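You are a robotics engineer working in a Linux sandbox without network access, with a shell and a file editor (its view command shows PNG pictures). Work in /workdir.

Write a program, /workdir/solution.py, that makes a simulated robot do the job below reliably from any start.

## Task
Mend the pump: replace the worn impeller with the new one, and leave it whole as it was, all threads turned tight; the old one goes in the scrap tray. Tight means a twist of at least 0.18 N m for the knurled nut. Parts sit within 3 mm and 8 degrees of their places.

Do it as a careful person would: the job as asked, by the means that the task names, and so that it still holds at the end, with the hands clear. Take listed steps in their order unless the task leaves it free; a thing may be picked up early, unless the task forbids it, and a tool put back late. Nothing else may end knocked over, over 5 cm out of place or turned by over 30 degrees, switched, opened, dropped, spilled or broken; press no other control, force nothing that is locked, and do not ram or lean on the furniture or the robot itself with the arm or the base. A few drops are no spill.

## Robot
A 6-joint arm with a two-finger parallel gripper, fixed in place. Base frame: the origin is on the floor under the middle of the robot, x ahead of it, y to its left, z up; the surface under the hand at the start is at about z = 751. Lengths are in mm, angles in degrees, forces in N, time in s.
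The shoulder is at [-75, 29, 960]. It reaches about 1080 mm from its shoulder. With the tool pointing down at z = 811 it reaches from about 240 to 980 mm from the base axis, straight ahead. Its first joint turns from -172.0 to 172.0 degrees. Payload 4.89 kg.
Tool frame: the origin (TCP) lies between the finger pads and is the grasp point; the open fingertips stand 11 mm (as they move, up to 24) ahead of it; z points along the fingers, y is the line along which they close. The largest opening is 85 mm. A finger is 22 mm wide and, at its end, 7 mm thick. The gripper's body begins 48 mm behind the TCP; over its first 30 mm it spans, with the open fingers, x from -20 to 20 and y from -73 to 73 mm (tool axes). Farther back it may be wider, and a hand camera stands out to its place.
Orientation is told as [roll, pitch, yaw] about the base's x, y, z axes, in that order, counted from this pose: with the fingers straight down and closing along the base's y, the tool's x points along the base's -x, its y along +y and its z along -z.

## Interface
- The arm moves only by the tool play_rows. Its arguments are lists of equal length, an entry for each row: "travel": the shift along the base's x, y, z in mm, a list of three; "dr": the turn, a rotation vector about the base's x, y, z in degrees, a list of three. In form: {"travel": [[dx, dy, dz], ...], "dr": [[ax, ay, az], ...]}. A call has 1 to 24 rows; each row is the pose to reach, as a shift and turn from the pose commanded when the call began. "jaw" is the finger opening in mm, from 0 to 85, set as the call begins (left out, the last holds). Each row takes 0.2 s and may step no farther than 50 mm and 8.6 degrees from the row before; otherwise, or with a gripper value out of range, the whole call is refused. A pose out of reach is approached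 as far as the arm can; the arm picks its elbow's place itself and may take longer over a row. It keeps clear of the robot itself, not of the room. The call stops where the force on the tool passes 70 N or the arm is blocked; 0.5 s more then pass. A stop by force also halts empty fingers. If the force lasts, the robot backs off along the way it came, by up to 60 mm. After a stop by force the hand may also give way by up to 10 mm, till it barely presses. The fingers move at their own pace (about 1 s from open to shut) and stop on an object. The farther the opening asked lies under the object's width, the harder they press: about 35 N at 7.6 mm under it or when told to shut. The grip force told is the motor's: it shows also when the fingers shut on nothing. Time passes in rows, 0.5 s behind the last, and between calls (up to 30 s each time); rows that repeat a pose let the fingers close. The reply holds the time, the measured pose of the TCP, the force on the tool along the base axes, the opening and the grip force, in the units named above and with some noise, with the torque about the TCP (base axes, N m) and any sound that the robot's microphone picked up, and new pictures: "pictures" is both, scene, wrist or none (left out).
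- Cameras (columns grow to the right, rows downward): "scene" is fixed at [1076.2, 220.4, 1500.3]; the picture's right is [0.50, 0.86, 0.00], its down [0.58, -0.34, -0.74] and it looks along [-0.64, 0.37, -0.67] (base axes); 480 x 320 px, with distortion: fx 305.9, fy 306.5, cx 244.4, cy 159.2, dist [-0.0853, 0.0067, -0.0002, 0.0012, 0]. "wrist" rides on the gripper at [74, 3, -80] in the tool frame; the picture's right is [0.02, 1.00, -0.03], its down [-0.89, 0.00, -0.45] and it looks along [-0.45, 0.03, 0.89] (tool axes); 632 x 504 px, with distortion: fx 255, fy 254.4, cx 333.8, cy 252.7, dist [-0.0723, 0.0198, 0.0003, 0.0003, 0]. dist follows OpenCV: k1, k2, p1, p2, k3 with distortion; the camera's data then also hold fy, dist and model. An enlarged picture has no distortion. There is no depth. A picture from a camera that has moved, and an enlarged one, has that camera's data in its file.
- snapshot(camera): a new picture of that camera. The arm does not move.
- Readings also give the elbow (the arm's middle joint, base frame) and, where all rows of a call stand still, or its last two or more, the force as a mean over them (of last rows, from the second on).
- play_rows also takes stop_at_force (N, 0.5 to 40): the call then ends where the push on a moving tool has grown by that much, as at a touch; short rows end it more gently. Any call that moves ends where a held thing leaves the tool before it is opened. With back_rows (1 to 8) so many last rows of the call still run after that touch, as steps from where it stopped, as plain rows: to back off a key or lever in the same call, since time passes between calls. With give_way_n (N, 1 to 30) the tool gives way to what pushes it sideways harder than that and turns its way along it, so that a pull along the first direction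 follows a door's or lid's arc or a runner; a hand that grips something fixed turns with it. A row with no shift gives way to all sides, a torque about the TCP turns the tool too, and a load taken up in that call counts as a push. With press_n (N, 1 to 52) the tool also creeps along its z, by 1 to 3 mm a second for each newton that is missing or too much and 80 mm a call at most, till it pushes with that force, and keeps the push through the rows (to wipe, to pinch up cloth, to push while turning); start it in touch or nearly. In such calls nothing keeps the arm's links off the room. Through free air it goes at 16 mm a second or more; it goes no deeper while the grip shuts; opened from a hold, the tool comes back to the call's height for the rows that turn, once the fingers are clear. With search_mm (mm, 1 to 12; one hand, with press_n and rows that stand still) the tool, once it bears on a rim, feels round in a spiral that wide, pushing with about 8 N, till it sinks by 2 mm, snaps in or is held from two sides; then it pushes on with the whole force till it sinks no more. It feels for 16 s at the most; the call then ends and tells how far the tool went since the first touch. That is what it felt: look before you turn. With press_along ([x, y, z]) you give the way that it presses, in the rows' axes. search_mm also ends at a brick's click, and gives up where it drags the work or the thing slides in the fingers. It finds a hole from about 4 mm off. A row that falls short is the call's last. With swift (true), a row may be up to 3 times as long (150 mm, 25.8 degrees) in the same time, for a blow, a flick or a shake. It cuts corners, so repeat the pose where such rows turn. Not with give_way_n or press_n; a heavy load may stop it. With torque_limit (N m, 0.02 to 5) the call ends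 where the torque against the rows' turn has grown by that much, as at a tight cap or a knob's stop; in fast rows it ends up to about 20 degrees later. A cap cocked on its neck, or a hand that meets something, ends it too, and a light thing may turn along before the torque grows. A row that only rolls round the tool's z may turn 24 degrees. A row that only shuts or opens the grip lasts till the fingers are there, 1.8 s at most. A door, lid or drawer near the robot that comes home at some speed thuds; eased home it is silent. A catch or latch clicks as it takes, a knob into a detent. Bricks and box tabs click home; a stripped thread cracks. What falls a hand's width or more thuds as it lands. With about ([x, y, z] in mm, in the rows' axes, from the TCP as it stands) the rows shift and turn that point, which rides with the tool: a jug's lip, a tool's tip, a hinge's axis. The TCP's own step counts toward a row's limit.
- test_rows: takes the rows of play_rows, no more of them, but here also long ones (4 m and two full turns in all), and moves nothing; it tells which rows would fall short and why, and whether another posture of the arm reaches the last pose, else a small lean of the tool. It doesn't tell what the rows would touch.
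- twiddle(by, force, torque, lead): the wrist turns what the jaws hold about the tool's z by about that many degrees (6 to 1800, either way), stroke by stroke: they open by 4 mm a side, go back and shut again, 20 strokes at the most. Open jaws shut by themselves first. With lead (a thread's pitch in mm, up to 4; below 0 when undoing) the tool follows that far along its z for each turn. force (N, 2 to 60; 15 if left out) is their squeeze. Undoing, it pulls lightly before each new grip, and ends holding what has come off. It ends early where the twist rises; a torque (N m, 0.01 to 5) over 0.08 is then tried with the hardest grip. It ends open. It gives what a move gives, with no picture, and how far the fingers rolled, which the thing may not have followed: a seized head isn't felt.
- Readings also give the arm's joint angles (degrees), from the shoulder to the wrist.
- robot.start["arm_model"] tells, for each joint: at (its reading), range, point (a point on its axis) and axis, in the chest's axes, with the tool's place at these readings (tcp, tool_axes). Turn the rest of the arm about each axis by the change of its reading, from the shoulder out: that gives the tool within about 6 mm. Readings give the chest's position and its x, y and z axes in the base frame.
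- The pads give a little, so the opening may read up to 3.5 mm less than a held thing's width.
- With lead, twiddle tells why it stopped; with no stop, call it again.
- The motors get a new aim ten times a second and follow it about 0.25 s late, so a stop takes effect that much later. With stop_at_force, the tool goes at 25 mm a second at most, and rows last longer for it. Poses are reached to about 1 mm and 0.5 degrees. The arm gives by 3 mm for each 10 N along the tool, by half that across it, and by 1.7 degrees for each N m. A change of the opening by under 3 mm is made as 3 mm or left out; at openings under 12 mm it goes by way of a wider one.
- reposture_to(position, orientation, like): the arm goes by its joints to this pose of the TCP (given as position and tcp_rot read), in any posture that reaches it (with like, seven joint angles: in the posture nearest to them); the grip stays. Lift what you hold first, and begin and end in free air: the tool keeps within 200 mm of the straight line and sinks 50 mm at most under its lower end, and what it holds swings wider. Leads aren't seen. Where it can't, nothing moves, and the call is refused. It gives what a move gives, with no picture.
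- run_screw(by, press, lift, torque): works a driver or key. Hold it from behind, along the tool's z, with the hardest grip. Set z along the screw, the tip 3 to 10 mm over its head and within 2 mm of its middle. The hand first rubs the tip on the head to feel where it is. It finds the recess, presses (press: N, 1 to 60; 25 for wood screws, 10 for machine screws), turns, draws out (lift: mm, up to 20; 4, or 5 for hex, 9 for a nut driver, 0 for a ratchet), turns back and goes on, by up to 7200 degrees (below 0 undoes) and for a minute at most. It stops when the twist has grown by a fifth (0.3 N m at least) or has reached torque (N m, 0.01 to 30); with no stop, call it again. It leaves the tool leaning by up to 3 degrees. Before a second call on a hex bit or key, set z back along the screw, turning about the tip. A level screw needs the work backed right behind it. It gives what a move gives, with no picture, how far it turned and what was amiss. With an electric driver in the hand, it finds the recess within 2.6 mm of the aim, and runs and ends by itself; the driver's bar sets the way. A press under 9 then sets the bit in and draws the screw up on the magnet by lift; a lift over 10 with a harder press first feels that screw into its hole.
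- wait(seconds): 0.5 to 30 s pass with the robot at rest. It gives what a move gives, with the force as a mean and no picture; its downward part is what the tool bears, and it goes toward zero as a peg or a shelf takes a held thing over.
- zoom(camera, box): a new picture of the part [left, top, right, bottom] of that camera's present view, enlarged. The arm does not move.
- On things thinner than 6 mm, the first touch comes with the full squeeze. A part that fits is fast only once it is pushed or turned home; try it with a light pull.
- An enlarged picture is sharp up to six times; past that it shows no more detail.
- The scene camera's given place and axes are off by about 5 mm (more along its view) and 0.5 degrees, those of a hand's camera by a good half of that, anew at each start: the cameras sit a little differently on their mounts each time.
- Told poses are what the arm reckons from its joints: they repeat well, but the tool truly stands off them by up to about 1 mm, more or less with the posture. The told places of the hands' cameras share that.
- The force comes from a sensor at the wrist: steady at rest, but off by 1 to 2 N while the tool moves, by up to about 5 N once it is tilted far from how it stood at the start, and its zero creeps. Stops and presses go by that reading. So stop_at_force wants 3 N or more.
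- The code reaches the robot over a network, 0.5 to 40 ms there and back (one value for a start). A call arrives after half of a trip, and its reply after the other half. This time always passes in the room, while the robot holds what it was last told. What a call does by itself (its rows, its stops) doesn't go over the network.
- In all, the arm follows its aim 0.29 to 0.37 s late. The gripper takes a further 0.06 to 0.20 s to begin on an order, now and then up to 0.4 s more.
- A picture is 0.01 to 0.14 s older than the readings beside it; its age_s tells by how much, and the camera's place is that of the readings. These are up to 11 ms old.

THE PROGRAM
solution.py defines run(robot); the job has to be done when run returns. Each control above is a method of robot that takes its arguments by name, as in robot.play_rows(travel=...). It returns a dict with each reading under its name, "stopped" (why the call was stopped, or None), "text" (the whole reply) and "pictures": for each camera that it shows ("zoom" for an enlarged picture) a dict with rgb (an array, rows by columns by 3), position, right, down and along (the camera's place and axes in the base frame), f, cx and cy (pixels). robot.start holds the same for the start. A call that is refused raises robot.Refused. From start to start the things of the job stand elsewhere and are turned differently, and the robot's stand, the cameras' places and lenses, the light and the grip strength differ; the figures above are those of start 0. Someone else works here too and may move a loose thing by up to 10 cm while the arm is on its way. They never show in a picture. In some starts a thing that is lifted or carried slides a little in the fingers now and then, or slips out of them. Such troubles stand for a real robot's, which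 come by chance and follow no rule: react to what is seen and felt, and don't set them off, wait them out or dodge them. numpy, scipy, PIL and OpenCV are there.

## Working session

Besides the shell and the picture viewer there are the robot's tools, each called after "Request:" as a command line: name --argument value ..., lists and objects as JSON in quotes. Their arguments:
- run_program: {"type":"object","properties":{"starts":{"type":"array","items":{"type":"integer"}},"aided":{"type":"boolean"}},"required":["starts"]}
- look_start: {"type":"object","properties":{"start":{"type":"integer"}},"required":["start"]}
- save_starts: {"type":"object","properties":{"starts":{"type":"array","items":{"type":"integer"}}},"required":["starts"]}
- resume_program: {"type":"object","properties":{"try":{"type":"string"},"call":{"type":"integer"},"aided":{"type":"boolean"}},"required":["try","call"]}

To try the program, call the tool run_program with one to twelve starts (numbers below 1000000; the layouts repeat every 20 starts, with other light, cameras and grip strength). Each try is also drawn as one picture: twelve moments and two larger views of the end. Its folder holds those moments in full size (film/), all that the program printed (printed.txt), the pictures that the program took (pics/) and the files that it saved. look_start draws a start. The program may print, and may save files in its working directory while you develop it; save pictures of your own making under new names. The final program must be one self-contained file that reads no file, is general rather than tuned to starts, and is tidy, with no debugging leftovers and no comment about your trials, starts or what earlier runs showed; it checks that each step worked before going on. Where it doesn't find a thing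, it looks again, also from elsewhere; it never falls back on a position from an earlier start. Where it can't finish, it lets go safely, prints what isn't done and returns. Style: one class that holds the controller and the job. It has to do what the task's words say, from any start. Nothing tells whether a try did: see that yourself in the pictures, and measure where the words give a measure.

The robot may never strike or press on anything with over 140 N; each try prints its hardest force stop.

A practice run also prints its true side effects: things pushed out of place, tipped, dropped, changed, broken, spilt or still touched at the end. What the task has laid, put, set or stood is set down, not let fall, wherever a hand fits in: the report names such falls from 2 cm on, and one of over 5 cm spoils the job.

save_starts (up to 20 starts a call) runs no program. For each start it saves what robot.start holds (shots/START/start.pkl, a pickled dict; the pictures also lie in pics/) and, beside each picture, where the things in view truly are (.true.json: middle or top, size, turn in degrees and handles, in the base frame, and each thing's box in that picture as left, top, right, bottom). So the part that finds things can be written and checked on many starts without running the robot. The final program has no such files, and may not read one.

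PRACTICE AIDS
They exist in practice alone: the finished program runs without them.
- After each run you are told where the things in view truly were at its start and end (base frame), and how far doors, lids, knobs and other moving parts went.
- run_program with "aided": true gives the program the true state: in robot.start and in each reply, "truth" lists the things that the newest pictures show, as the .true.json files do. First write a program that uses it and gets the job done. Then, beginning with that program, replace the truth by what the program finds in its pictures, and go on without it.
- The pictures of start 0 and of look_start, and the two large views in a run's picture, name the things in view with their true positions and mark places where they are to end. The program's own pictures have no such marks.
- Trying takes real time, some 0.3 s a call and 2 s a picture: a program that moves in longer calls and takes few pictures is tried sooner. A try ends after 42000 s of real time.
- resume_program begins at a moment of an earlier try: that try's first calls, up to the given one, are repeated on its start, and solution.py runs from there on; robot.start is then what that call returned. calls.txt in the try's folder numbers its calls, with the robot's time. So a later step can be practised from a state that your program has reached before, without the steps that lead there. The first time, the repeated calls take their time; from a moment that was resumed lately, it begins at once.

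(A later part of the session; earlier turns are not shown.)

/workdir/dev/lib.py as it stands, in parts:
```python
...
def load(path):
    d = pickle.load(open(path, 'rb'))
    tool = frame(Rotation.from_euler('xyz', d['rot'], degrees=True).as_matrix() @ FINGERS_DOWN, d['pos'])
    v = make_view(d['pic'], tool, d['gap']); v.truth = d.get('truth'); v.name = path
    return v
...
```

View /workdir/runs/010_start17/film.png

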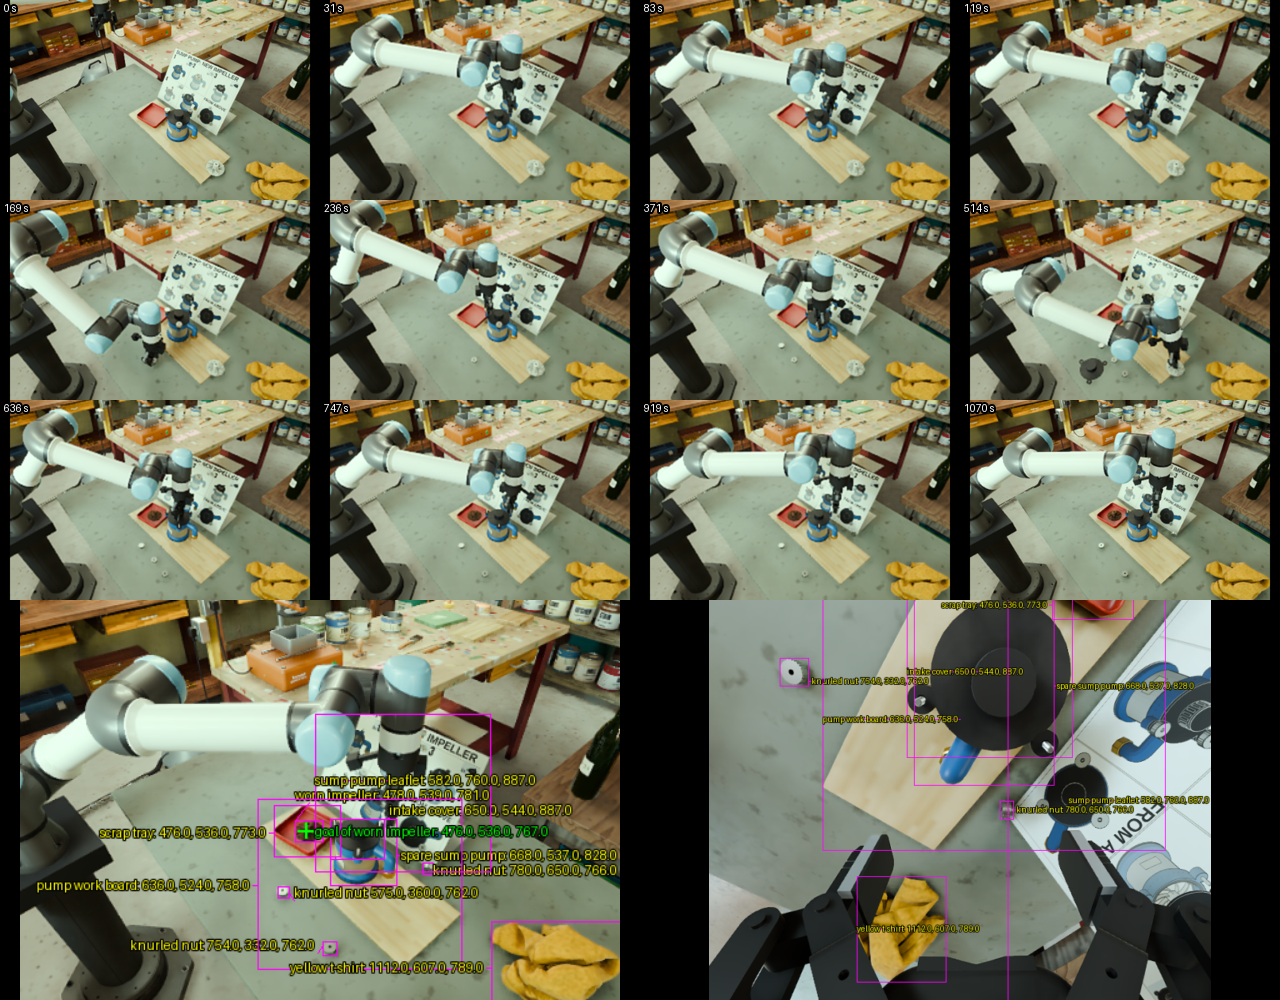

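```bash
cd /workdir && for s in 3 8 17; do echo == $s; grep -h "< check_hold" runs/010_start$s/log.txt | sed 's/< check_hold slid//; s/in_hand//; s/yaw [-0-9.]*//' | head -24| paste - - - | cut -c1-200; done; awk '/attempt fit the new/{f=1} /attempt screw on nut 1/{exit} f' runs/010_start17/log.txt | grep -v "^> sight\|fit pic\|zoom pic\|1 \[0. 0. 0.\] \[0. 0. 0.\]  ->" | cut -c1-250 | sed 's/the force on the tool changed by as much as was asked; the commanded pose now lies/FORCE/'
```

```text
== 3
 1.79  [-0.45 -0.03 29.49]  tilt 180.0	 2.35  [-0.58 -0.29 29.34]  tilt 179.9	 1.54  [-0.21  0.22 29.54]  tilt 179.9
 0.68  [-0.34 -0.18 30.69]  tilt 179.8	 0.36  [ 0.75 -0.   36.85]  tilt 179.6	 1.12  [ 0.93 -0.21 37.84]  tilt 176.3
 0.55  [ 1.42 -0.32 37.6 ]  tilt 175.7	 1.96  [ 2.45  0.47 36.12]  tilt 176.0	 1.50  [ 1.69 -0.07 37.29]  tilt 175.9
 0.55  [ 0.21  0.05 30.2 ]  tilt 179.5	 0.45  [-0.17  0.07 30.44]  tilt 179.6	 0.09  [-0.15  0.16 30.41]  tilt 179.4
 0.81  [-0.53 -0.07 28.72]  tilt 179.8	 0.80  [-0.06 -0.14 28.08]  tilt 179.7	 0.18  [-0.14 -0.26 28.19]  tilt 179.8
 0.27  [-0.77 -0.08 27.87]  tilt 179.3	 0.42  [-0.45 -0.33 27.76]  tilt 179.3	 0.60  [ 0.12 -0.17 27.72]  tilt 179.3
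 1.05  [-1.15 -0.1  28.79]  tilt 179.5	 0.22  [-1.06  0.06 28.92]  tilt 179.5	 0.10  [-0.97  0.11 28.91]  tilt 179.6
== 8
 1.87  [ 1.72 -0.11 30.16]  tilt 179.7	 0.48  [ 0.78 -0.2  27.03]  tilt 179.8	 0.79  [ 0.7  -0.   28.79]  tilt 179.9
 0.27  [ 0.21 -0.18 30.66]  tilt 179.7	 4.19  [-2.36  0.23 40.79]  tilt 179.7	 0.26  [-0.01 -0.18 36.88]  tilt 179.6
 0.20  [-0.05 -0.05 36.73]  tilt 179.6	 1.30  [ 0.67 -0.26 35.67]  tilt 179.6	 0.65  [ 0.46 -0.16 36.28]  tilt 179.7
 0.18  [-0.88  0.1  30.92]  tilt 179.7	 6.09  [-1.   -0.1  37.01]  tilt 179.7	 0.43  [-1.29 -0.03 36.71]  tilt 179.7
 0.79  [-0.33 -0.06 28.94]  tilt 179.3	 0.86  [-1.06 -0.22 29.36]  tilt 179.9	 0.87  [-0.25 -0.14 29.05]  tilt 179.5
 0.72  [-0.25 -0.29 28.6 ]  tilt 179.6	 0.62  [ 0.09 -0.29 28.08]  tilt 179.7	 0.53  [-0.19 -0.19 28.52]  tilt 179.6
 0.77  [ 0.14 -0.29 28.77]  tilt 179.4	 3.83  [ 0.57 -0.1  32.56]  tilt 179.8	 0.16  [ 0.5  -0.15 32.7 ]  tilt 179.9
 0.59  [-0.09 -0.21 29.79]  tilt 179.5	 0.52  [ 0.38 -0.39 29.68]  tilt 179.7	 0.48  [ 0.55 -0.61 29.28]  tilt 179.6
== 17
 1.35  [-0.49  0.25 28.96]  tilt 179.9	 0.43  [-0.3  -0.11 28.84]  tilt 179.9	 0.44  [ 0.08  0.1  28.12]  tilt 179.3
 0.87  [ 0.01  0.15 27.72]  tilt 179.6	 0.32  [-0.12 -0.23 30.48]  tilt 179.8	 1.04  [ 0.67  0.01 35.01]  tilt 179.7
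 0.56  [ 4.84  0.1  37.57]  tilt 164.3	 0.56  [ 4.3   0.19 37.71]  tilt 165.7	 0.89  [ 0.9   0.36 35.25]  tilt 179.5
 0.74  [ 0.2   0.15 35.34]  tilt 179.7	 0.35  [-0.06  0.01 35.52]  tilt 179.6	 0.44  [ 0.87  0.4  29.81]  tilt 179.8
 0.18  [ 0.78  0.26 29.85]  tilt 179.8	 0.31  [ 0.5   0.12 29.88]  tilt 179.8	 0.56  [-0.52 -0.14 27.79]  tilt 179.8
 3.24  [-1.2   0.03 30.95]  tilt 179.9	 0.77  [-0.79  0.01 30.3 ]  tilt 179.7	 1.51  [ 0.23 -0.17 29.06]  tilt 179.3
> attempt fit the new impeller 
> fetch new impeller
> find new impeller
  c358 t 506.3 14 [ 312.9 -104.5   -0.4] [ -0.1  -0.4 -17.6]  -> [806.4, 448.7, 951.3] [0.1, 0.1, 23.4] j -1.3 F [0.0, -0.8, 0.1] Tz -0.01 gap 44.8 0.0 
< sight new impeller [888.32 501.02 762.98] yaw 68.8 tilt 0.1 ERR [-0.65  1.01  0.35] yaw -0.2 tilt 0
> grasp new impeller
  c361 t 508.6 1 [0. 0. 0.] [0. 0. 0.] {'jaw': 36.70344163538945} -> [806.4, 448.7, 951.0] [0.0, 0.1, 23.5] j -1.3 F [-0.6, -0.5, -0.3] Tz -0.01 gap 36.8 0.1 
  c362 t 509.8 3 [61.9 41.   0.3] [  6.5 -14.7   0.3]  -> [867.7, 488.9, 951.3] [-0.1, -16.0, 23.5] j -0.4 F [-0.2, -1.6, -0.8] Tz 0.03 gap 36.8 0.0 
  c363 t 511.5 5 [  16.    10.1 -115.3] [0.1 0.  0.3]  -> [884.0, 500.1, 836.2] [0.0, -16.3, 23.9] j -0.6 F [-0.7, -1.6, -0.5] Tz 0.04 gap 36.8 0.1 
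< sight new impeller [888.6  500.77 763.55] yaw 68.8 tilt 0.0 ERR [-0.39  0.76  0.92] yaw -0.2 tilt 0
  c366 t 513.5 2 [  0.1  -1.3 -13.8] [-0.1  0.2 -0. ]  -> [883.8, 498.1, 822.0] [0.0, -16.2, 23.8] j -0.7 F [-0.1, -1.5, 0.0] Tz 0.04 gap 36.8 0.0 
  c367 t 514.4 1 [0.2 0.6 0.3] [-0.1  0.2 -0. ]  -> [884.6, 498.9, 822.4] [-0.2, -15.7, 23.9] j -0.7 F [-0.4, -1.6, 0.0] Tz 0.03 gap 36.8 0.0 
  c368 t 515.3 1 [-0.6 -0.2 -0.1] [ 0.3 -0.2 -0.1]  -> [883.9, 498.2, 822.0] [0.0, -16.2, 23.8] j -0.7 F [-0.2, -0.9, 0.0] Tz 0.01 gap 36.8 0.0 
  c369 t 517.2 6 [  0.1   0.5 -20.4] [-0.1  0.2 -0. ] {'stop_at_force': 5} -> [883.9, 499.8, 802.1] [0.0, -16.2, 23.8] j -0.6 F [-0.7, -1.9, 0.2] Tz 0.05 gap 36.8 0.2 
  c370 t 518.2 1 [ 0.1 -1.1 -0.5] [-0.1  0.2 -0. ]  -> [883.9, 498.1, 801.5] [0.3, -15.6, 23.8] j -0.7 F [-0.5, -1.4, -0.4] Tz 0.03 gap 36.8 0.1 
  c371 t 519.1 1 [0.1 0.6 0.1] [-0.1 -0.5 -0.1]  -> [884.4, 498.8, 801.7] [0.0, -16.2, 23.3] j -0.2 F [-0.3, -0.9, -0.7] Tz 0.01 gap 36.8 0.1 
  c372 t 519.9 1 [-0.4 -0.1 -0.1] [-0.1  0.2  0.5]  -> [883.7, 498.2, 801.8] [0.0, -16.2, 23.8] j -0.7 F [-0.5, -1.7, -0.7] Tz 0.03 gap 36.8 0.1 
  c373 t 521.2 1 [0. 0. 0.] [0. 0. 0.] {'jaw': 0} -> [883.7, 498.3, 801.5] [-0.2, -15.7, 23.9] j -0.7 F [-0.5, -1.5, -0.6] Tz 0.02 gap 21.2 38.9 
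  c374 t 522.5 3 [ 0.  0. 25.] [0. 0. 0.]  -> [884.0, 498.5, 826.6] [-0.2, -15.7, 23.9] j -0.7 F [-0.6, -1.5, -0.8] Tz 0.03 gap 21.2 38.9 
> check_hold
< sight new impeller [889.05 500.71 789.32] yaw 68.8 tilt 0.0 ERR [0.05 0.7  0.7 ] yaw -0.2 tilt 0
< check_hold slid 0.56 in_hand [ 4.84  0.1  37.57] yaw 134.0 tilt 164.3
> free_spot new impeller
  c377 t 525.1 5 [-18.  -10.9 124.5] [0. 0. 0.]  -> [865.6, 488.1, 950.8] [-0.2, -15.7, 23.9] j -0.8 F [-0.2, -1.4, -0.9] Tz 0.02 gap 21.2 39.1 
  c378 t 528.4 13 [-293.   -19.2   70.5] [-7.1 14.   7.4]  -> [572.5, 468.4, 1021.3] [0.3, -0.2, 31.3] j 0.0 F [0.2, -0.4, -0.3] Tz -0.01 gap 21.2 38.3 
  c380 snapshot pic 47 
< free_spot [782.4  248.34 753.84]
> set_down  753.8382745144029
  c381 t 532.0 9 [ 204.1 -221.   -70. ] [  5.  -14.8 -21.1]  -> [777.3, 247.3, 951.1] [-0.6, -15.7, 10.2] j -1.3 F [-0.6, -1.3, -0.6] Tz 0.03 gap 20.8 38.3 
  c382 t 533.8 5 [  -0.3    0.1 -109.8] [ 0.4  0.1 -0. ]  -> [776.4, 247.6, 841.8] [-0.1, -15.9, 10.1] j -1.3 F [-0.4, -0.7, -0.4] Tz 0.03 gap 20.8 38.9 
> check_hold
< sight new impeller [782.52 248.81 804.43] yaw 47.5 tilt 1.4 ERR [0.18 0.69 0.8 ] yaw -0.5 tilt 1
< check_hold slid 0.56 in_hand [ 4.3   0.19 37.71] yaw 141.8 tilt 165.7
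  c385 t 535.6 1 [ 0.8 -0.2 -2.5] [-0.5  1.4  0. ]  -> [777.0, 247.7, 839.5] [-0.2, -14.5, 10.2] j -1.3 F [-0.7, -1.2, -1.0] Tz 0.03 gap 20.8 38.5 
  c386 t 536.5 1 [ 0.4 -0.4 -0.1] [ 0.   0.2 -0. ]  -> [777.7, 246.9, 839.3] [-0.3, -14.5, 10.2] j -1.3 F [-0.5, -1.6, -1.1] Tz 0.04 gap 20.8 39.0 
  c387 t 537.5 1 [-0.3  0.4  0.1] [0.1 0.2 0. ]  -> [777.2, 247.8, 839.0] [-0.1, -13.8, 10.1] j -1.3 F [-0.6, -1.4, -0.8] Tz 0.04 gap 20.8 39.3 
  c388 t 539.8 8 [  0.2  -0.5 -39.6] [ 0.  -0.5  0.1] {'stop_at_force': 5} -> [778.0, 246.9, 800.0] [0.2, -14.2, 10.1] j -1.4 F [-0.6, -1.3, -0.3] Tz 0.03 gap 20.8 39.1 
  c389 t 541.8 9 [ -0.6   0.4 -16.6] [-0.3 -0.1 -0. ] {'stop_at_force': 5} -> [777.6, 247.3, 792.2] [-0.2, -14.5, 10.1] j -1.3 F [-0.7, -1.0, 0.2] Tz 0.03 gap 20.8 38.9 stopped in row 7: the force on the tool changed by as much as was asked; the comm
  c390 t 543.0 1 [0. 0. 0.] [0. 0. 0.] {'jaw': 34.70344163538945} -> [777.6, 247.3, 792.2] [-0.2, -14.5, 10.1] j -1.3 F [-0.8, -1.2, -0.1] Tz 0.02 gap 34.8 0.1 
  c391 t 544.5 4 [ 0.  0. 35.] [0. 0. 0.]  -> [777.5, 247.3, 826.4] [-0.2, -14.5, 10.1] j -1.3 F [0.1, -1.4, -0.4] Tz 0.03 gap 34.8 0.1 
< sight new impeller [782.53 248.54 754.78] yaw 47.4 tilt 0.1 ERR [0.54 1.52 1.15] yaw 0.4 tilt 0
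> find new impeller
  c394 t 546.5 1 [0. 0. 0.] [0. 0. 0.] {'jaw': 44.70344163538945} -> [777.5, 247.3, 826.4] [-0.2, -14.5, 10.1] j -1.3 F [0.0, -1.3, -0.9] Tz 0.02 gap 44.8 0.0 
  c395 t 548.4 6 [ 24.8   4.3 124.9] [-2.2 14.3 -1.2]  -> [801.7, 252.1, 951.6] [-0.1, 0.0, 9.3] j -0.4 F [-0.4, -0.7, -0.1] Tz -0.01 gap 44.8 0.2 
< sight new impeller [782.35 248.36 754.34] yaw 47.5 tilt 0.3 ERR [0.41 1.34 0.71] yaw 0.5 tilt 0
> grasp new impeller
  c398 t 550.7 1 [0. 0. 0.] [0. 0. 0.] {'jaw': 36.70344163538945} -> [801.8, 251.8, 951.9] [-0.1, 0.0, 9.3] j -0.4 F [-0.2, -0.7, -0.4] Tz -0.01 gap 36.8 0.1 
  c399 t 552.5 6 [ -19.4   -3.4 -126.6] [ 0.1  0.  -6.8]  -> [783.0, 248.2, 825.3] [0.2, 0.1, 2.2] j 6.6 F [-0.1, -0.5, 0.2] Tz -0.01 gap 36.8 0.0 
< sight new impeller [782.31 248.2  754.82] yaw 47.5 tilt 0.2 ERR [0.36 1.17 1.19] yaw 0.5 tilt 0
  c402 t 554.6 2 [ -0.3   0.1 -14.1] [-0.3 -0.1  0.4]  -> [782.7, 248.1, 811.5] [-0.5, 0.1, 2.6] j 6.4 F [-0.3, -0.7, -0.1] Tz -0.01 gap 36.8 0.1 
  c403 t 555.4 1 [-0.4  0.1 -0.1] [ 0.5 -0.1 -0.1]  -> [782.6, 248.0, 811.3] [0.3, 0.0, 2.6] j 6.2 F [-0.1, -1.2, -0.2] Tz 0.0 gap 36.8 0.0 
  c404 t 557.3 6 [ -0.3   0.2 -20.5] [-0.3 -0.  -0.1] {'stop_at_force': 5} -> [781.7, 248.7, 790.8] [0.0, -0.1, 2.6] j 6.3 F [-0.3, -0.8, 0.2] Tz -0.01 gap 36.8 0.2 
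  c405 t 558.2 1 [ 0.6 -0.5 -0. ] [-0.   0.1 -0.1]  -> [782.4, 247.8, 790.7] [-0.1, -0.2, 2.6] j 6.3 F [-0.1, -0.8, 0.4] Tz -0.01 gap 36.8 0.0 
  c406 t 559.7 1 [0. 0. 0.] [0. 0. 0.] {'jaw': 0} -> [782.4, 247.8, 790.6] [-0.1, -0.2, 2.6] j 6.3 F [-0.2, -0.5, 0.5] Tz -0.01 gap 21.2 39.0 
  c407 t 560.9 3 [ 0.  0. 25.] [0. 0. 0.]  -> [782.5, 247.9, 815.7] [-0.1, -0.3, 2.6] j 6.3 F [0.0, -0.5, -0.5] Tz -0.01 gap 21.2 39.0 
> check_hold
< sight new impeller [781.71 248.16 780.35] yaw 47.8 tilt 0.3 ERR [-0.24  1.12  1.72] yaw 0.8 tilt 0
< check_hold slid 0.89 in_hand [ 0.9   0.36 35.25] yaw 134.8 tilt 179.5
  c410 t 563.6 5 [  0.    0.  135.7] [0. 0. 0.]  -> [781.9, 247.8, 951.1] [-0.1, -0.2, 2.6] j 6.3 F [-0.2, -0.5, -0.9] Tz -0.02 gap 21.2 39.2 
  c411 t 567.2 14 [-85.  321.   10.2] [ 0.   0.2 30.1]  -> [696.8, 569.1, 961.1] [0.4, 0.3, 32.6] j 0.1 F [-0.6, -0.8, -0.5] Tz 0.0 gap 21.2 38.6 
< sight_pump [646.29 536.44 872.79] yaw -18.0 tilt 0.0 lifts [6.86 7.   6.88]
> line_up  40.38679751633435 
  c414 t 569.2 2 [-50.  -32.2 -10. ] [-0.2 -0.9 -5.9]  -> [647.0, 536.2, 951.6] [-0.5, -0.6, 26.6] j 6.3 F [0.0, -0.5, -0.2] Tz -0.01 gap 21.2 38.5 
  c415 t 570.1 1 [-0.   0.4 -8.3] [ 0.1  0.3 -0. ]  -> [646.6, 537.2, 943.1] [-0.5, -0.5, 26.6] j 6.3 F [0.2, -0.6, 0.0] Tz -0.01 gap 21.2 38.9 
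> check_hold
< sight new impeller [646.77 537.11 908.06] yaw 71.6 tilt 0.4 ERR [-0.32  0.16  1.44] yaw 0.6 tilt 0
< check_hold slid 0.74 in_hand [ 0.2   0.15 35.34] yaw 135.0 tilt 179.7
  c418 t 572.1 2 [ -0.3  -0.8 -12. ] [0.2 0.4 0.2]  -> [647.3, 536.7, 931.3] [0.0, -0.4, 26.6] j 6.1 F [-0.2, -0.7, -0.1] Tz 0.0 gap 21.2 38.8 
  c419 t 573.0 1 [-1.  -0.3  0.1] [-0.2  0.1  0.2]  -> [646.3, 536.0, 931.2] [-0.2, 0.1, 27.1] j 5.6 F [-0.1, -0.6, -0.5] Tz 0.0 gap 21.2 38.7 
> check_hold
< sight new impeller [646.45 535.99 895.68] yaw 72.1 tilt 0.4 ERR [-0.46  1.02  1.05] yaw 0.1 tilt 0
< check_hold slid 0.35 in_hand [-0.06  0.01 35.52] yaw 135.0 tilt 179.6
  c422 t 574.8 1 [-0.4  0.4  0.3] [ 0.1 -0.4 -0.3]  -> [645.8, 536.8, 931.0] [0.0, -0.4, 26.6] j 6.2 F [-0.2, -1.0, -0.3] Tz -0.01 gap 21.2 39.2 
  c423 t 575.7 1 [ 0.2 -0.3  0.5] [-0.3  0.   0.2]  -> [645.9, 536.4, 932.0] [-0.5, -0.1, 27.0] j 5.9 F [0.0, -0.5, -0.7] Tz -0.01 gap 21.2 38.5 
  c424 t 576.6 1 [ 0.1  0.1 -0.5] [ 0.3 -0.  -0.2]  -> [646.4, 536.1, 931.4] [-0.4, -0.2, 27.0] j 5.9 F [-0.1, -0.6, 0.0] Tz 0.0 gap 21.2 39.1 
  c425 t 578.0 4 [ -0.4   0.4 -15.1] [ 0.2  0.  -0.2] {'stop_at_force': 5} -> [645.5, 536.8, 916.3] [0.0, -0.3, 26.6] j 6.2 F [-0.3, -1.1, 0.4] Tz 0.01 gap 21.2 38.7 
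  c426 t 578.9 1 [ 0.5 -0.3  0. ] [-0.2 -0.1  0.2]  -> [646.2, 536.3, 916.1] [0.0, -0.3, 26.6] j 6.1 F [-0.3, -0.8, 0.1] Tz 0.01 gap 21.2 38.9 
  c427 t 581.6 19 [ -0.2   0.2 -28. ] [-0.2 -0.1  0.2] {'stop_at_force': 5} -> [646.0, 537.0, 906.2] [-0.5, -0.5, 26.6] j 6.3 F [0.2, -0.7, 0.5] Tz 0.01 gap 21.2 38.5 stopped in row 11: the force on the tool changed by as much as was asked; the comma
  c428 t 584.7 12 [0. 0. 0.] [0. 0. 0.] {'press_n': 20, 'press_along': [0, 0, -1]} -> [646.4, 536.6, 899.2] [-0.5, -0.9, 26.7] j 6.3 F [-0.7, -1.0, 17.1] Tz 0.01 gap 21.2 39.1 
< sight new impeller [647.3  536.73 863.26] yaw -18.5 tilt 0.8 ERR [0.1  0.71 0.63] yaw 0.5 tilt 1
  c431 t 588.8 12 [0. 0. 0.] [0. 0. 0.] {'press_n': 35, 'press_along': [0, 0, -1]} -> [647.0, 536.7, 890.3] [-0.2, -1.1, 26.7] j 6.2 F [-4.1, -3.7, 35.3] Tz 0.0 gap 21.2 38.5 
< sight new impeller [647.31 536.87 855.97] yaw -18.5 tilt 0.1 ERR [0.3  0.86 0.34] yaw 0.5 tilt 0
  c434 t 591.8 1 [0. 0. 0.] [0. 0. 0.] {'jaw': 34.70344163538945} -> [647.1, 536.8, 890.3] [-0.2, -1.0, 26.6] j 6.2 F [0.2, -0.6, 0.2] Tz 0.0 gap 34.8 0.1 
  c435 t 593.3 4 [ 0.  0. 40.] [0. 0. 0.]  -> [645.6, 536.7, 911.6] [-0.4, -0.5, 26.7] j 6.3 F [0.0, -0.6, -0.3] Tz -0.02 gap 34.8 0.1 
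  c436 t 594.4 1 [0. 0. 0.] [0. 0. 0.] {'jaw': 40.0} -> [645.6, 536.7, 911.6] [-0.4, -0.5, 26.7] j 6.3 F [0.1, -0.9, -0.1] Tz -0.01 gap 40.0 0.1 
  c437 t 595.4 2 [ 0.   0.  39.7] [0. 0. 0.]  -> [645.1, 536.8, 952.0] [-0.4, -0.6, 26.7] j 6.3 F [-0.2, -0.6, 0.1] Tz -0.01 gap 40.0 0.1 
  c438 t 596.5 2 [30.6 18.6  9.3] [0.1 0.7 6. ]  -> [675.8, 555.0, 960.6] [-0.1, 0.2, 33.1] j -0.3 F [-0.6, -0.7, -0.4] Tz -0.01 gap 40.0 0.0 
< sight_pump [646.46 536.61 872.79] yaw -17.7 tilt 0.0 lifts [6.86 7.   6.88]
> check_home new impeller
< sight new impeller [646.97 536.78 856.21] yaw -18.5 tilt 0.1 ERR [-0.01  0.78  0.58] yaw 0.5 tilt 0
> attempt put the cover back 
> fetch cover
> find cover
  c443 t 599.7 1 [0. 0. 0.] [0. 0. 0.] {'jaw': 66.21090042166782} -> [676.2, 555.1, 960.4] [-0.1, 0.1, 33.0] j -0.3 F [0.0, -0.6, 0.0] Tz -0.01 gap 66.8 0.1 
  c444 t 602.8 12 [ -26.3 -294.3   -9.1] [  0.1  -0.1 -21.2]  -> [649.7, 261.0, 951.3] [0.3, 0.1, 11.7] j 0.1 F [0.2, -0.4, -0.1] Tz -0.01 gap 66.8 0.0 
< sight cover [630.01 256.54 754.55] yaw -20.0 tilt 0.3 ERR [-0.67  0.54  0.82] yaw 0.0 tilt 0
> grasp cover
  c447 t 604.8 1 [0. 0. 0.] [0. 0. 0.] {'jaw': 58.21090042166781} -> [649.7, 261.0, 951.3] [0.2, 0.1, 11.7] j 0.1 F [0.2, -0.3, -0.2] Tz -0.01 gap 58.8 0.0 
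  c448 t 606.7 6 [ -19.7   -4.5 -131.8] [-0.2 -0.1 -1.7]  -> [630.4, 256.7, 820.0] [-0.1, 0.2, 10.0] j 1.9 F [0.2, -0.7, 0.2] Tz 0.01 gap 58.8 0.1 
< sight cover [630.47 256.61 754.4 ] yaw -20.0 tilt 0.3 ERR [-0.17  0.63  0.67] yaw -0.0 tilt 0
  c451 t 608.7 2 [  0.2  -0.1 -11.3] [ 0.1 -0.2 -0.1]  -> [630.3, 256.6, 808.3] [0.1, -0.1, 10.1] j 1.7 F [-0.2, -1.1, -0.1] Tz 0.0 gap 58.8 0.1 
  c452 t 609.6 1 [0.2 0.  0.5] [-0.1  0.1 -0.1]  -> [630.4, 256.5, 808.5] [0.1, -0.2, 10.1] j 1.7 F [-0.5, -0.9, -0.1] Tz 0.0 gap 58.8 0.1 
  c453 t 611.7 7 [  0.1   0.1 -24.2] [-0.1  0.2 -0.1] {'stop_at_force': 5} -> [630.7, 256.2, 784.6] [-0.1, 0.2, 9.6] j 2.3 F [0.1, -1.0, 0.4] Tz 0.0 gap 58.8 0.0 
  c454 t 612.5 1 [-0.2  0.4 -0.3] [ 0.1 -0.2  0.4]  -> [630.7, 256.2, 784.6] [-0.1, 0.2, 10.1] j 1.8 F [0.0, -0.7, 0.2] Tz 0.0 gap 58.8 0.0 
  c455 t 613.4 1 [-0.2  0.4 -0.3] [ 0.1 -0.2 -0.1]  -> [630.3, 257.2, 784.5] [0.1, -0.2, 10.1] j 1.8 F [0.2, -0.9, -0.1] Tz 0.0 gap 58.8 0.1 
  c456 t 614.3 1 [ 0.2 -0.6 -0.2] [-0.1  0.2 -0.1]  -> [631.5, 256.3, 783.8] [0.0, 0.1, 9.7] j 2.2 F [-0.2, -0.8, 0.1] Tz -0.01 gap 58.8 0.1 
  c457 t 615.8 1 [0. 0. 0.] [0. 0. 0.] {'jaw': 0} -> [631.6, 256.4, 783.8] [-0.1, 0.1, 9.6] j 2.3 F [-0.3, -0.9, 0.8] Tz -0.03 gap 41.2 39.2 
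  c458 t 617.0 3 [ 0.  0. 25.] [0. 0. 0.]  -> [631.1, 256.3, 808.9] [-0.1, 0.1, 9.6] j 2.3 F [-0.1, -0.5, -0.9] Tz -0.02 gap 41.2 38.8 
> check_hold
< sight cover [630.13 256.49 779.09] yaw -19.9 tilt 0.2 ERR [-0.52  0.54  0.37] yaw 0.1 tilt 0
< check_hold slid 0.44 in_hand [ 0.87  0.4  29.81] yaw -150.5 tilt 179.8
  c461 t 619.7 5 [  0.    0.  142.4] [0. 0. 0.]  -> [630.4, 256.4, 951.4] [-0.1, 0.2, 9.6] j 2.3 F [-0.4, -0.7, -1.3] Tz -0.01 gap 41.2 38.9 
  c462 t 623.0 13 [ 66.5 312.7   9.9] [ 0.2 -0.2 23.1]  -> [696.8, 569.5, 961.1] [0.0, -0.3, 32.9] j -0.2 F [-0.3, -1.3, -0.7] Tz -0.01 gap 41.2 38.4 
< sight_pump [646.52 536.39 872.8 ] yaw -18.0 tilt 0.0 lifts [6.86 7.   6.88]
> line_up  25.30143305994499
  c465 t 625.3 3 [-49.8 -32.7  -9.7] [ -0.4   0.1 -21.4]  -> [647.3, 536.4, 951.4] [-0.4, -0.2, 11.4] j 21.5 F [0.1, -0.9, -0.9] Tz 0.0 gap 41.2 39.0 
  c466 t 626.2 1 [  0.1  -0.1 -11.5] [0.2 0.1 0.1]  -> [647.5, 536.4, 939.7] [0.0, 0.0, 11.4] j 21.3 F [0.0, -0.9, -0.1] Tz 0.0 gap 41.2 38.9 
> check_hold
< sight cover [646.79 536.3  910.05] yaw -18.1 tilt 0.2 ERR [-0.21  0.43  0.33] yaw -0.1 tilt 0
< check_hold slid 0.18 in_hand [ 0.78  0.26 29.85] yaw -150.5 tilt 179.8
  c469 t 628.2 2 [ -0.3   0.2 -12. ] [-0.2 -0.1  0.1]  -> [647.3, 536.3, 928.1] [-0.4, -0.2, 11.8] j 21.0 F [-0.2, -1.0, -0.3] Tz 0.01 gap 41.2 38.9 
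> check_hold
< sight cover [646.97 536.07 898.42] yaw -17.8 tilt 0.1 ERR [-0.07  0.26 -0.31] yaw 0.2 tilt 0
< check_hold slid 0.31 in_hand [ 0.5   0.12 29.88] yaw -150.4 tilt 179.8
  c472 t 630.0 1 [-0.4  0.3 -0.3] [ 0.   0.1 -0.2]  -> [646.8, 537.1, 928.1] [-0.3, -0.1, 11.8] j 21.1 F [0.1, -1.2, -0.5] Tz -0.01 gap 41.2 39.1 
  c473 t 630.9 1 [ 0.2 -0.6 -0.1] [ 0.   0.1 -0.2]  -> [647.5, 536.3, 927.6] [-0.3, -0.1, 11.3] j 21.5 F [0.1, -0.7, -0.7] Tz 0.01 gap 41.2 38.9 
  c474 t 631.8 1 [-0.5  0.2  0.4] [0.  0.1 0.3]  -> [646.9, 536.9, 928.3] [-0.3, -0.1, 11.3] j 21.6 F [0.2, -0.8, -0.8] Tz 0.0 gap 41.2 39.0 
> lower_onto  20.30143305994499
  c475 t 636.5 21 [  0.1  -0.4 -30.6] [0.  0.1 0.3] {'stop_at_force': 5} -> [647.1, 536.1, 902.7] [0.0, 0.1, 11.8] j 20.9 F [0.0, -0.3, 0.8] Tz -0.01 gap 41.2 38.6 stopped in row 21: the force on the tool changed by as much as was asked; the commande
  c476 t 637.8 1 [0. 0. 0.] [0. 0. 0.] {'jaw': 56.21090042166781} -> [647.1, 536.1, 902.8] [0.0, 0.1, 11.8] j 20.9 F [-0.2, -0.5, 0.3] Tz 0.0 gap 56.0 0.0 
  c477 t 639.2 4 [ 0.  0. 40.] [0. 0. 0.]  -> [646.7, 535.9, 942.9] [0.0, 0.1, 11.8] j 20.9 F [0.0, -0.6, -0.7] Tz -0.02 gap 56.0 0.0 
> check_home cover
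< sight cover [646.28 536.09 873.06] yaw -17.8 tilt 0.4 ERR [-0.67  0.19  0.33] yaw 0.2 tilt 0
```

```bash
cd /workdir && python3 - <<'E'
import pickle
r=pickle.load(open('runs/010_start17/rec.pkl','rb'))
print(r['start']['arm_model'])
for i in (0,6,105,388,474):
    print(r['calls'][i][0], r['calls'][i][2].keys()); print(r['calls'][i][2]['text'][:900]); print()
print(r['calls'][637][2]['truth'])
E
cat runs/010_start17/pics/638_wrist.json | head -c 600; python3 -c "
from PIL import Image
print(Image.open('/workdir/runs/010_start17/film/04_169s.png').size)"
```

```text
{'at': [72.8, 8.58, 0.0, 85.6, 94.24, 89.99, 72.83], 'range': [[-170.0, 170.0], [-95.0, 112.0], [0.0, 0.0], [2.0, 164.0], [-66.0, 273.0], [-170.0, 170.0], [-175.0, 175.0]], 'point': [[60.0, 0.0, 0.0], [-71.8, 40.8, 0.0], [-71.8, 40.8, 0.0], [72.1, 62.6, 420.2], [187.7, 436.1, 391.7], [66.3, 473.7, 391.7], [95.9, 569.3, 291.8]], 'axis': [[0.0, 0.0, 1.0], [-0.9553, 0.2957, 0.0], [0.0, 0.0, 0.0], [-0.9553, 0.2957, 0.0], [0.9553, -0.2957, 0.0], [-0.2957, -0.9553, -0.0011], [0.0001, 0.0011, -1.0]], 'slides': [False, False, False, False, False, False, False], 'tcp': [95.9, 569.5, 149.8], 'tool_axes': [[-1.0, 0.0005, -0.0001], [0.0005, 1.0, 0.0011], [0.0001, 0.0011, -1.0]]}
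snapshot dict_keys(['stopped', 'text', 'taken', 'truth', 'pictures'])
taken

zoom dict_keys(['stopped', 'text', '1.92 times; it has an f, cx and cy of its own', 'truth', 'pictures'])
1.92 times; it has an f, cx and cy of its own

play_rows dict_keys(['stopped', 'text', 't', 'position', 'tcp_rot', 'contact_force', 'ft_torque', 'finger_gap', 'gripper_force', 'joint angles', 'elbow', "joints allow a turn about the tool's z of", 'chest position', 'chest axes', 'heard', 'stopped in row 7', 'truth', 'pictures'])
t: 150.8
position: [673.7, 348.2, 951.0]
tcp_rot: [0.1, 0.6, 20.0]
contact_force: [0.2, -0.7, -0.3]
ft_torque: [0.1, 0.03, -0.01]
finger_gap: 0.0
gripper_force: 16.1
joint angles: [18.6, 31.8, 0.0, 77.0, 108.3, 89.9, -1.4]
elbow: [270.0, 78.0, 1320.9]
joints allow a turn about the tool's z of: [170.0, -170.0]
chest position: [0.0, 0.2, 959.9]
chest axes: [[1.0, -0.0001, 0.0], [0.0001, 1.0, 0.0], [0.0, 0.0, 1.0]]
heard: thud
stopped in row 7: the held thing left the tool; the commanded pose is now the measured one

play_rows dict_keys(['stopped', 'text', 't', 'position', 'tcp_rot', 'contact_force', 'ft_torque', 'finger_gap', 'gripper_force', 'joint angles', 'elbow', "joints allow a turn about the tool's z of", 'chest position', 'chest axes', 'stopped in row 7', 'truth', 'pictures'])
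t: 541.8
position: [777.6, 247.3, 792.2]
tcp_rot: [-0.2, -14.5, 10.1]
contact_force: [-0.7, -1.0, 0.2]
ft_torque: [0.2, -0.12, 0.03]
finger_gap: 20.8
gripper_force: 38.9
joint angles: [8.8, 44.5, 0.0, 87.4, 146.4, 89.9, -1.3]
elbow: [353.0, 51.8, 1263.0]
joints allow a turn about the tool's z of: [170.0, -170.0]
chest position: [0.0, 0.2, 959.9]
chest axes: [[1.0, 0.0, 0.0], [0.0, 1.0, 0.0], [0.0, 0.0, 1.0]]
stopped in row 7: the force on the tool changed by as much as was asked; the commanded pose now lies on the row's line, as far along as the tool got

play_rows dict_keys(['stopped', 'text', 't', 'position', 'tcp_rot', 'contact_force', 'ft_torque', 'finger_gap', 'gripper_force', 'joint angles', 'elbow', "joints allow a turn about the tool's z of", 'chest position', 'chest axes', 'stopped in row 21', 'truth', 'pictures'])
t: 636.5
position: [647.1, 536.1, 902.7]
tcp_rot: [0.0, 0.1, 11.8]
contact_force: [0.0, -0.3, 0.8]
ft_torque: [-0.02, -0.04, -0.01]
finger_gap: 41.2
gripper_force: 38.6
joint angles: [32.7, 46.4, 0.0, 59.6, 105.9, 90.0, 20.9]
elbow: [315.0, 171.8, 1252.8]
joints allow a turn about the tool's z of: [150.0, -190.0]
chest position: [0.1, 0.1, 959.9]
chest axes: [[1.0, 0.0, 0.0], [0.0, 1.0, 0.0], [0.0, 0.0, 1.0]]
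stopped in row 21: the force on the tool changed by as much as was asked; the commanded pose now lies on the row's line, as far along as the tool got

[{'name': 'new impeller', 'centre': [647.0, 536.0, 870.0], 'size': [77.0, 77.0, 29.0], 'yaw': -19.0, 'tilt': 0, 'foot_top_z': [856.0, 884.0]}, {'name': 'intake cover', 'centre': [650.0, 544.0, 887.0], 'size': [126.0, 123.0, 29.0], 'yaw': -18.0, 'tilt': 0, 'foot_top_z': [873.0, 901.0]}, {'name': 'knurled nut', 'centre': [780.0, 650.0, 766.0], 'size': [26.0, 26.0, 16.0], 'yaw': 24.0, 'tilt': 90, 'foot_top_z': [749.0, 783.0]}, {'name': 'knurled nut', 'centre': [575.0, 360.0, 762.0], 'size': [26.0, 26.0, 16.0], 'yaw': -178.0, 'tilt': 0, 'foot_top_z': [754.0, 770.0]}, {'name': 'knurled nut', 'centre': [754.0, 332.0, 762.0], 'size': [26.0, 26.0, 16.0], 'yaw': 80.0, 'tilt': 0, 'foot_top_z': [754.0, 770.0]}, {'name': 'worn impeller', 'centre': [478.0, 539.0, 781.0], 'size': [77.0, 77.0, 29.0], 'yaw': -5.0, 'tilt': 0, 'foot_top_z': [767.0, 795.0]}, {'name': 'scrap', 'top': [476.0, 536.0, 767.0], 'size': [128.0, 128.0], 'yaw': 6.0}, {'name': 'spare sump pump', 'centre': [668.0, 537.0, 828.0], 'size': [165.0, 126.0, 130.0], 'yaw': -18.0, 'tilt': 0, 'foot_top_z': [763.0, 893.0]}, {'name': 'pump work board', 'centre': [636.0, 524.0, 758.0], 'size': [527.0, 194.0, 9.0], 'yaw': -6.0, 'tilt': 0, 'foot_top_z': [754.0, 763.0]}, {'name': 'sump pump leaflet', 'centre': [582.0, 760.0, 887.0], 'size': [420.0, 193.0, 265.0], 'yaw': -1.0, 'tilt': 0, 'foot_top_z': [754.0, 1019.0]}, {'name': 'scrap tray', 'centre': [476.0, 536.0, 773.0], 'size': [134.0, 134.0, 21.0], 'yaw': 6.0, 'tilt': 0, 'foot_top_z': [763.0, 784.0]}]
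(640, 400)cat: runs/010_start17/pics/638_wrist.json: No such file or directory
```

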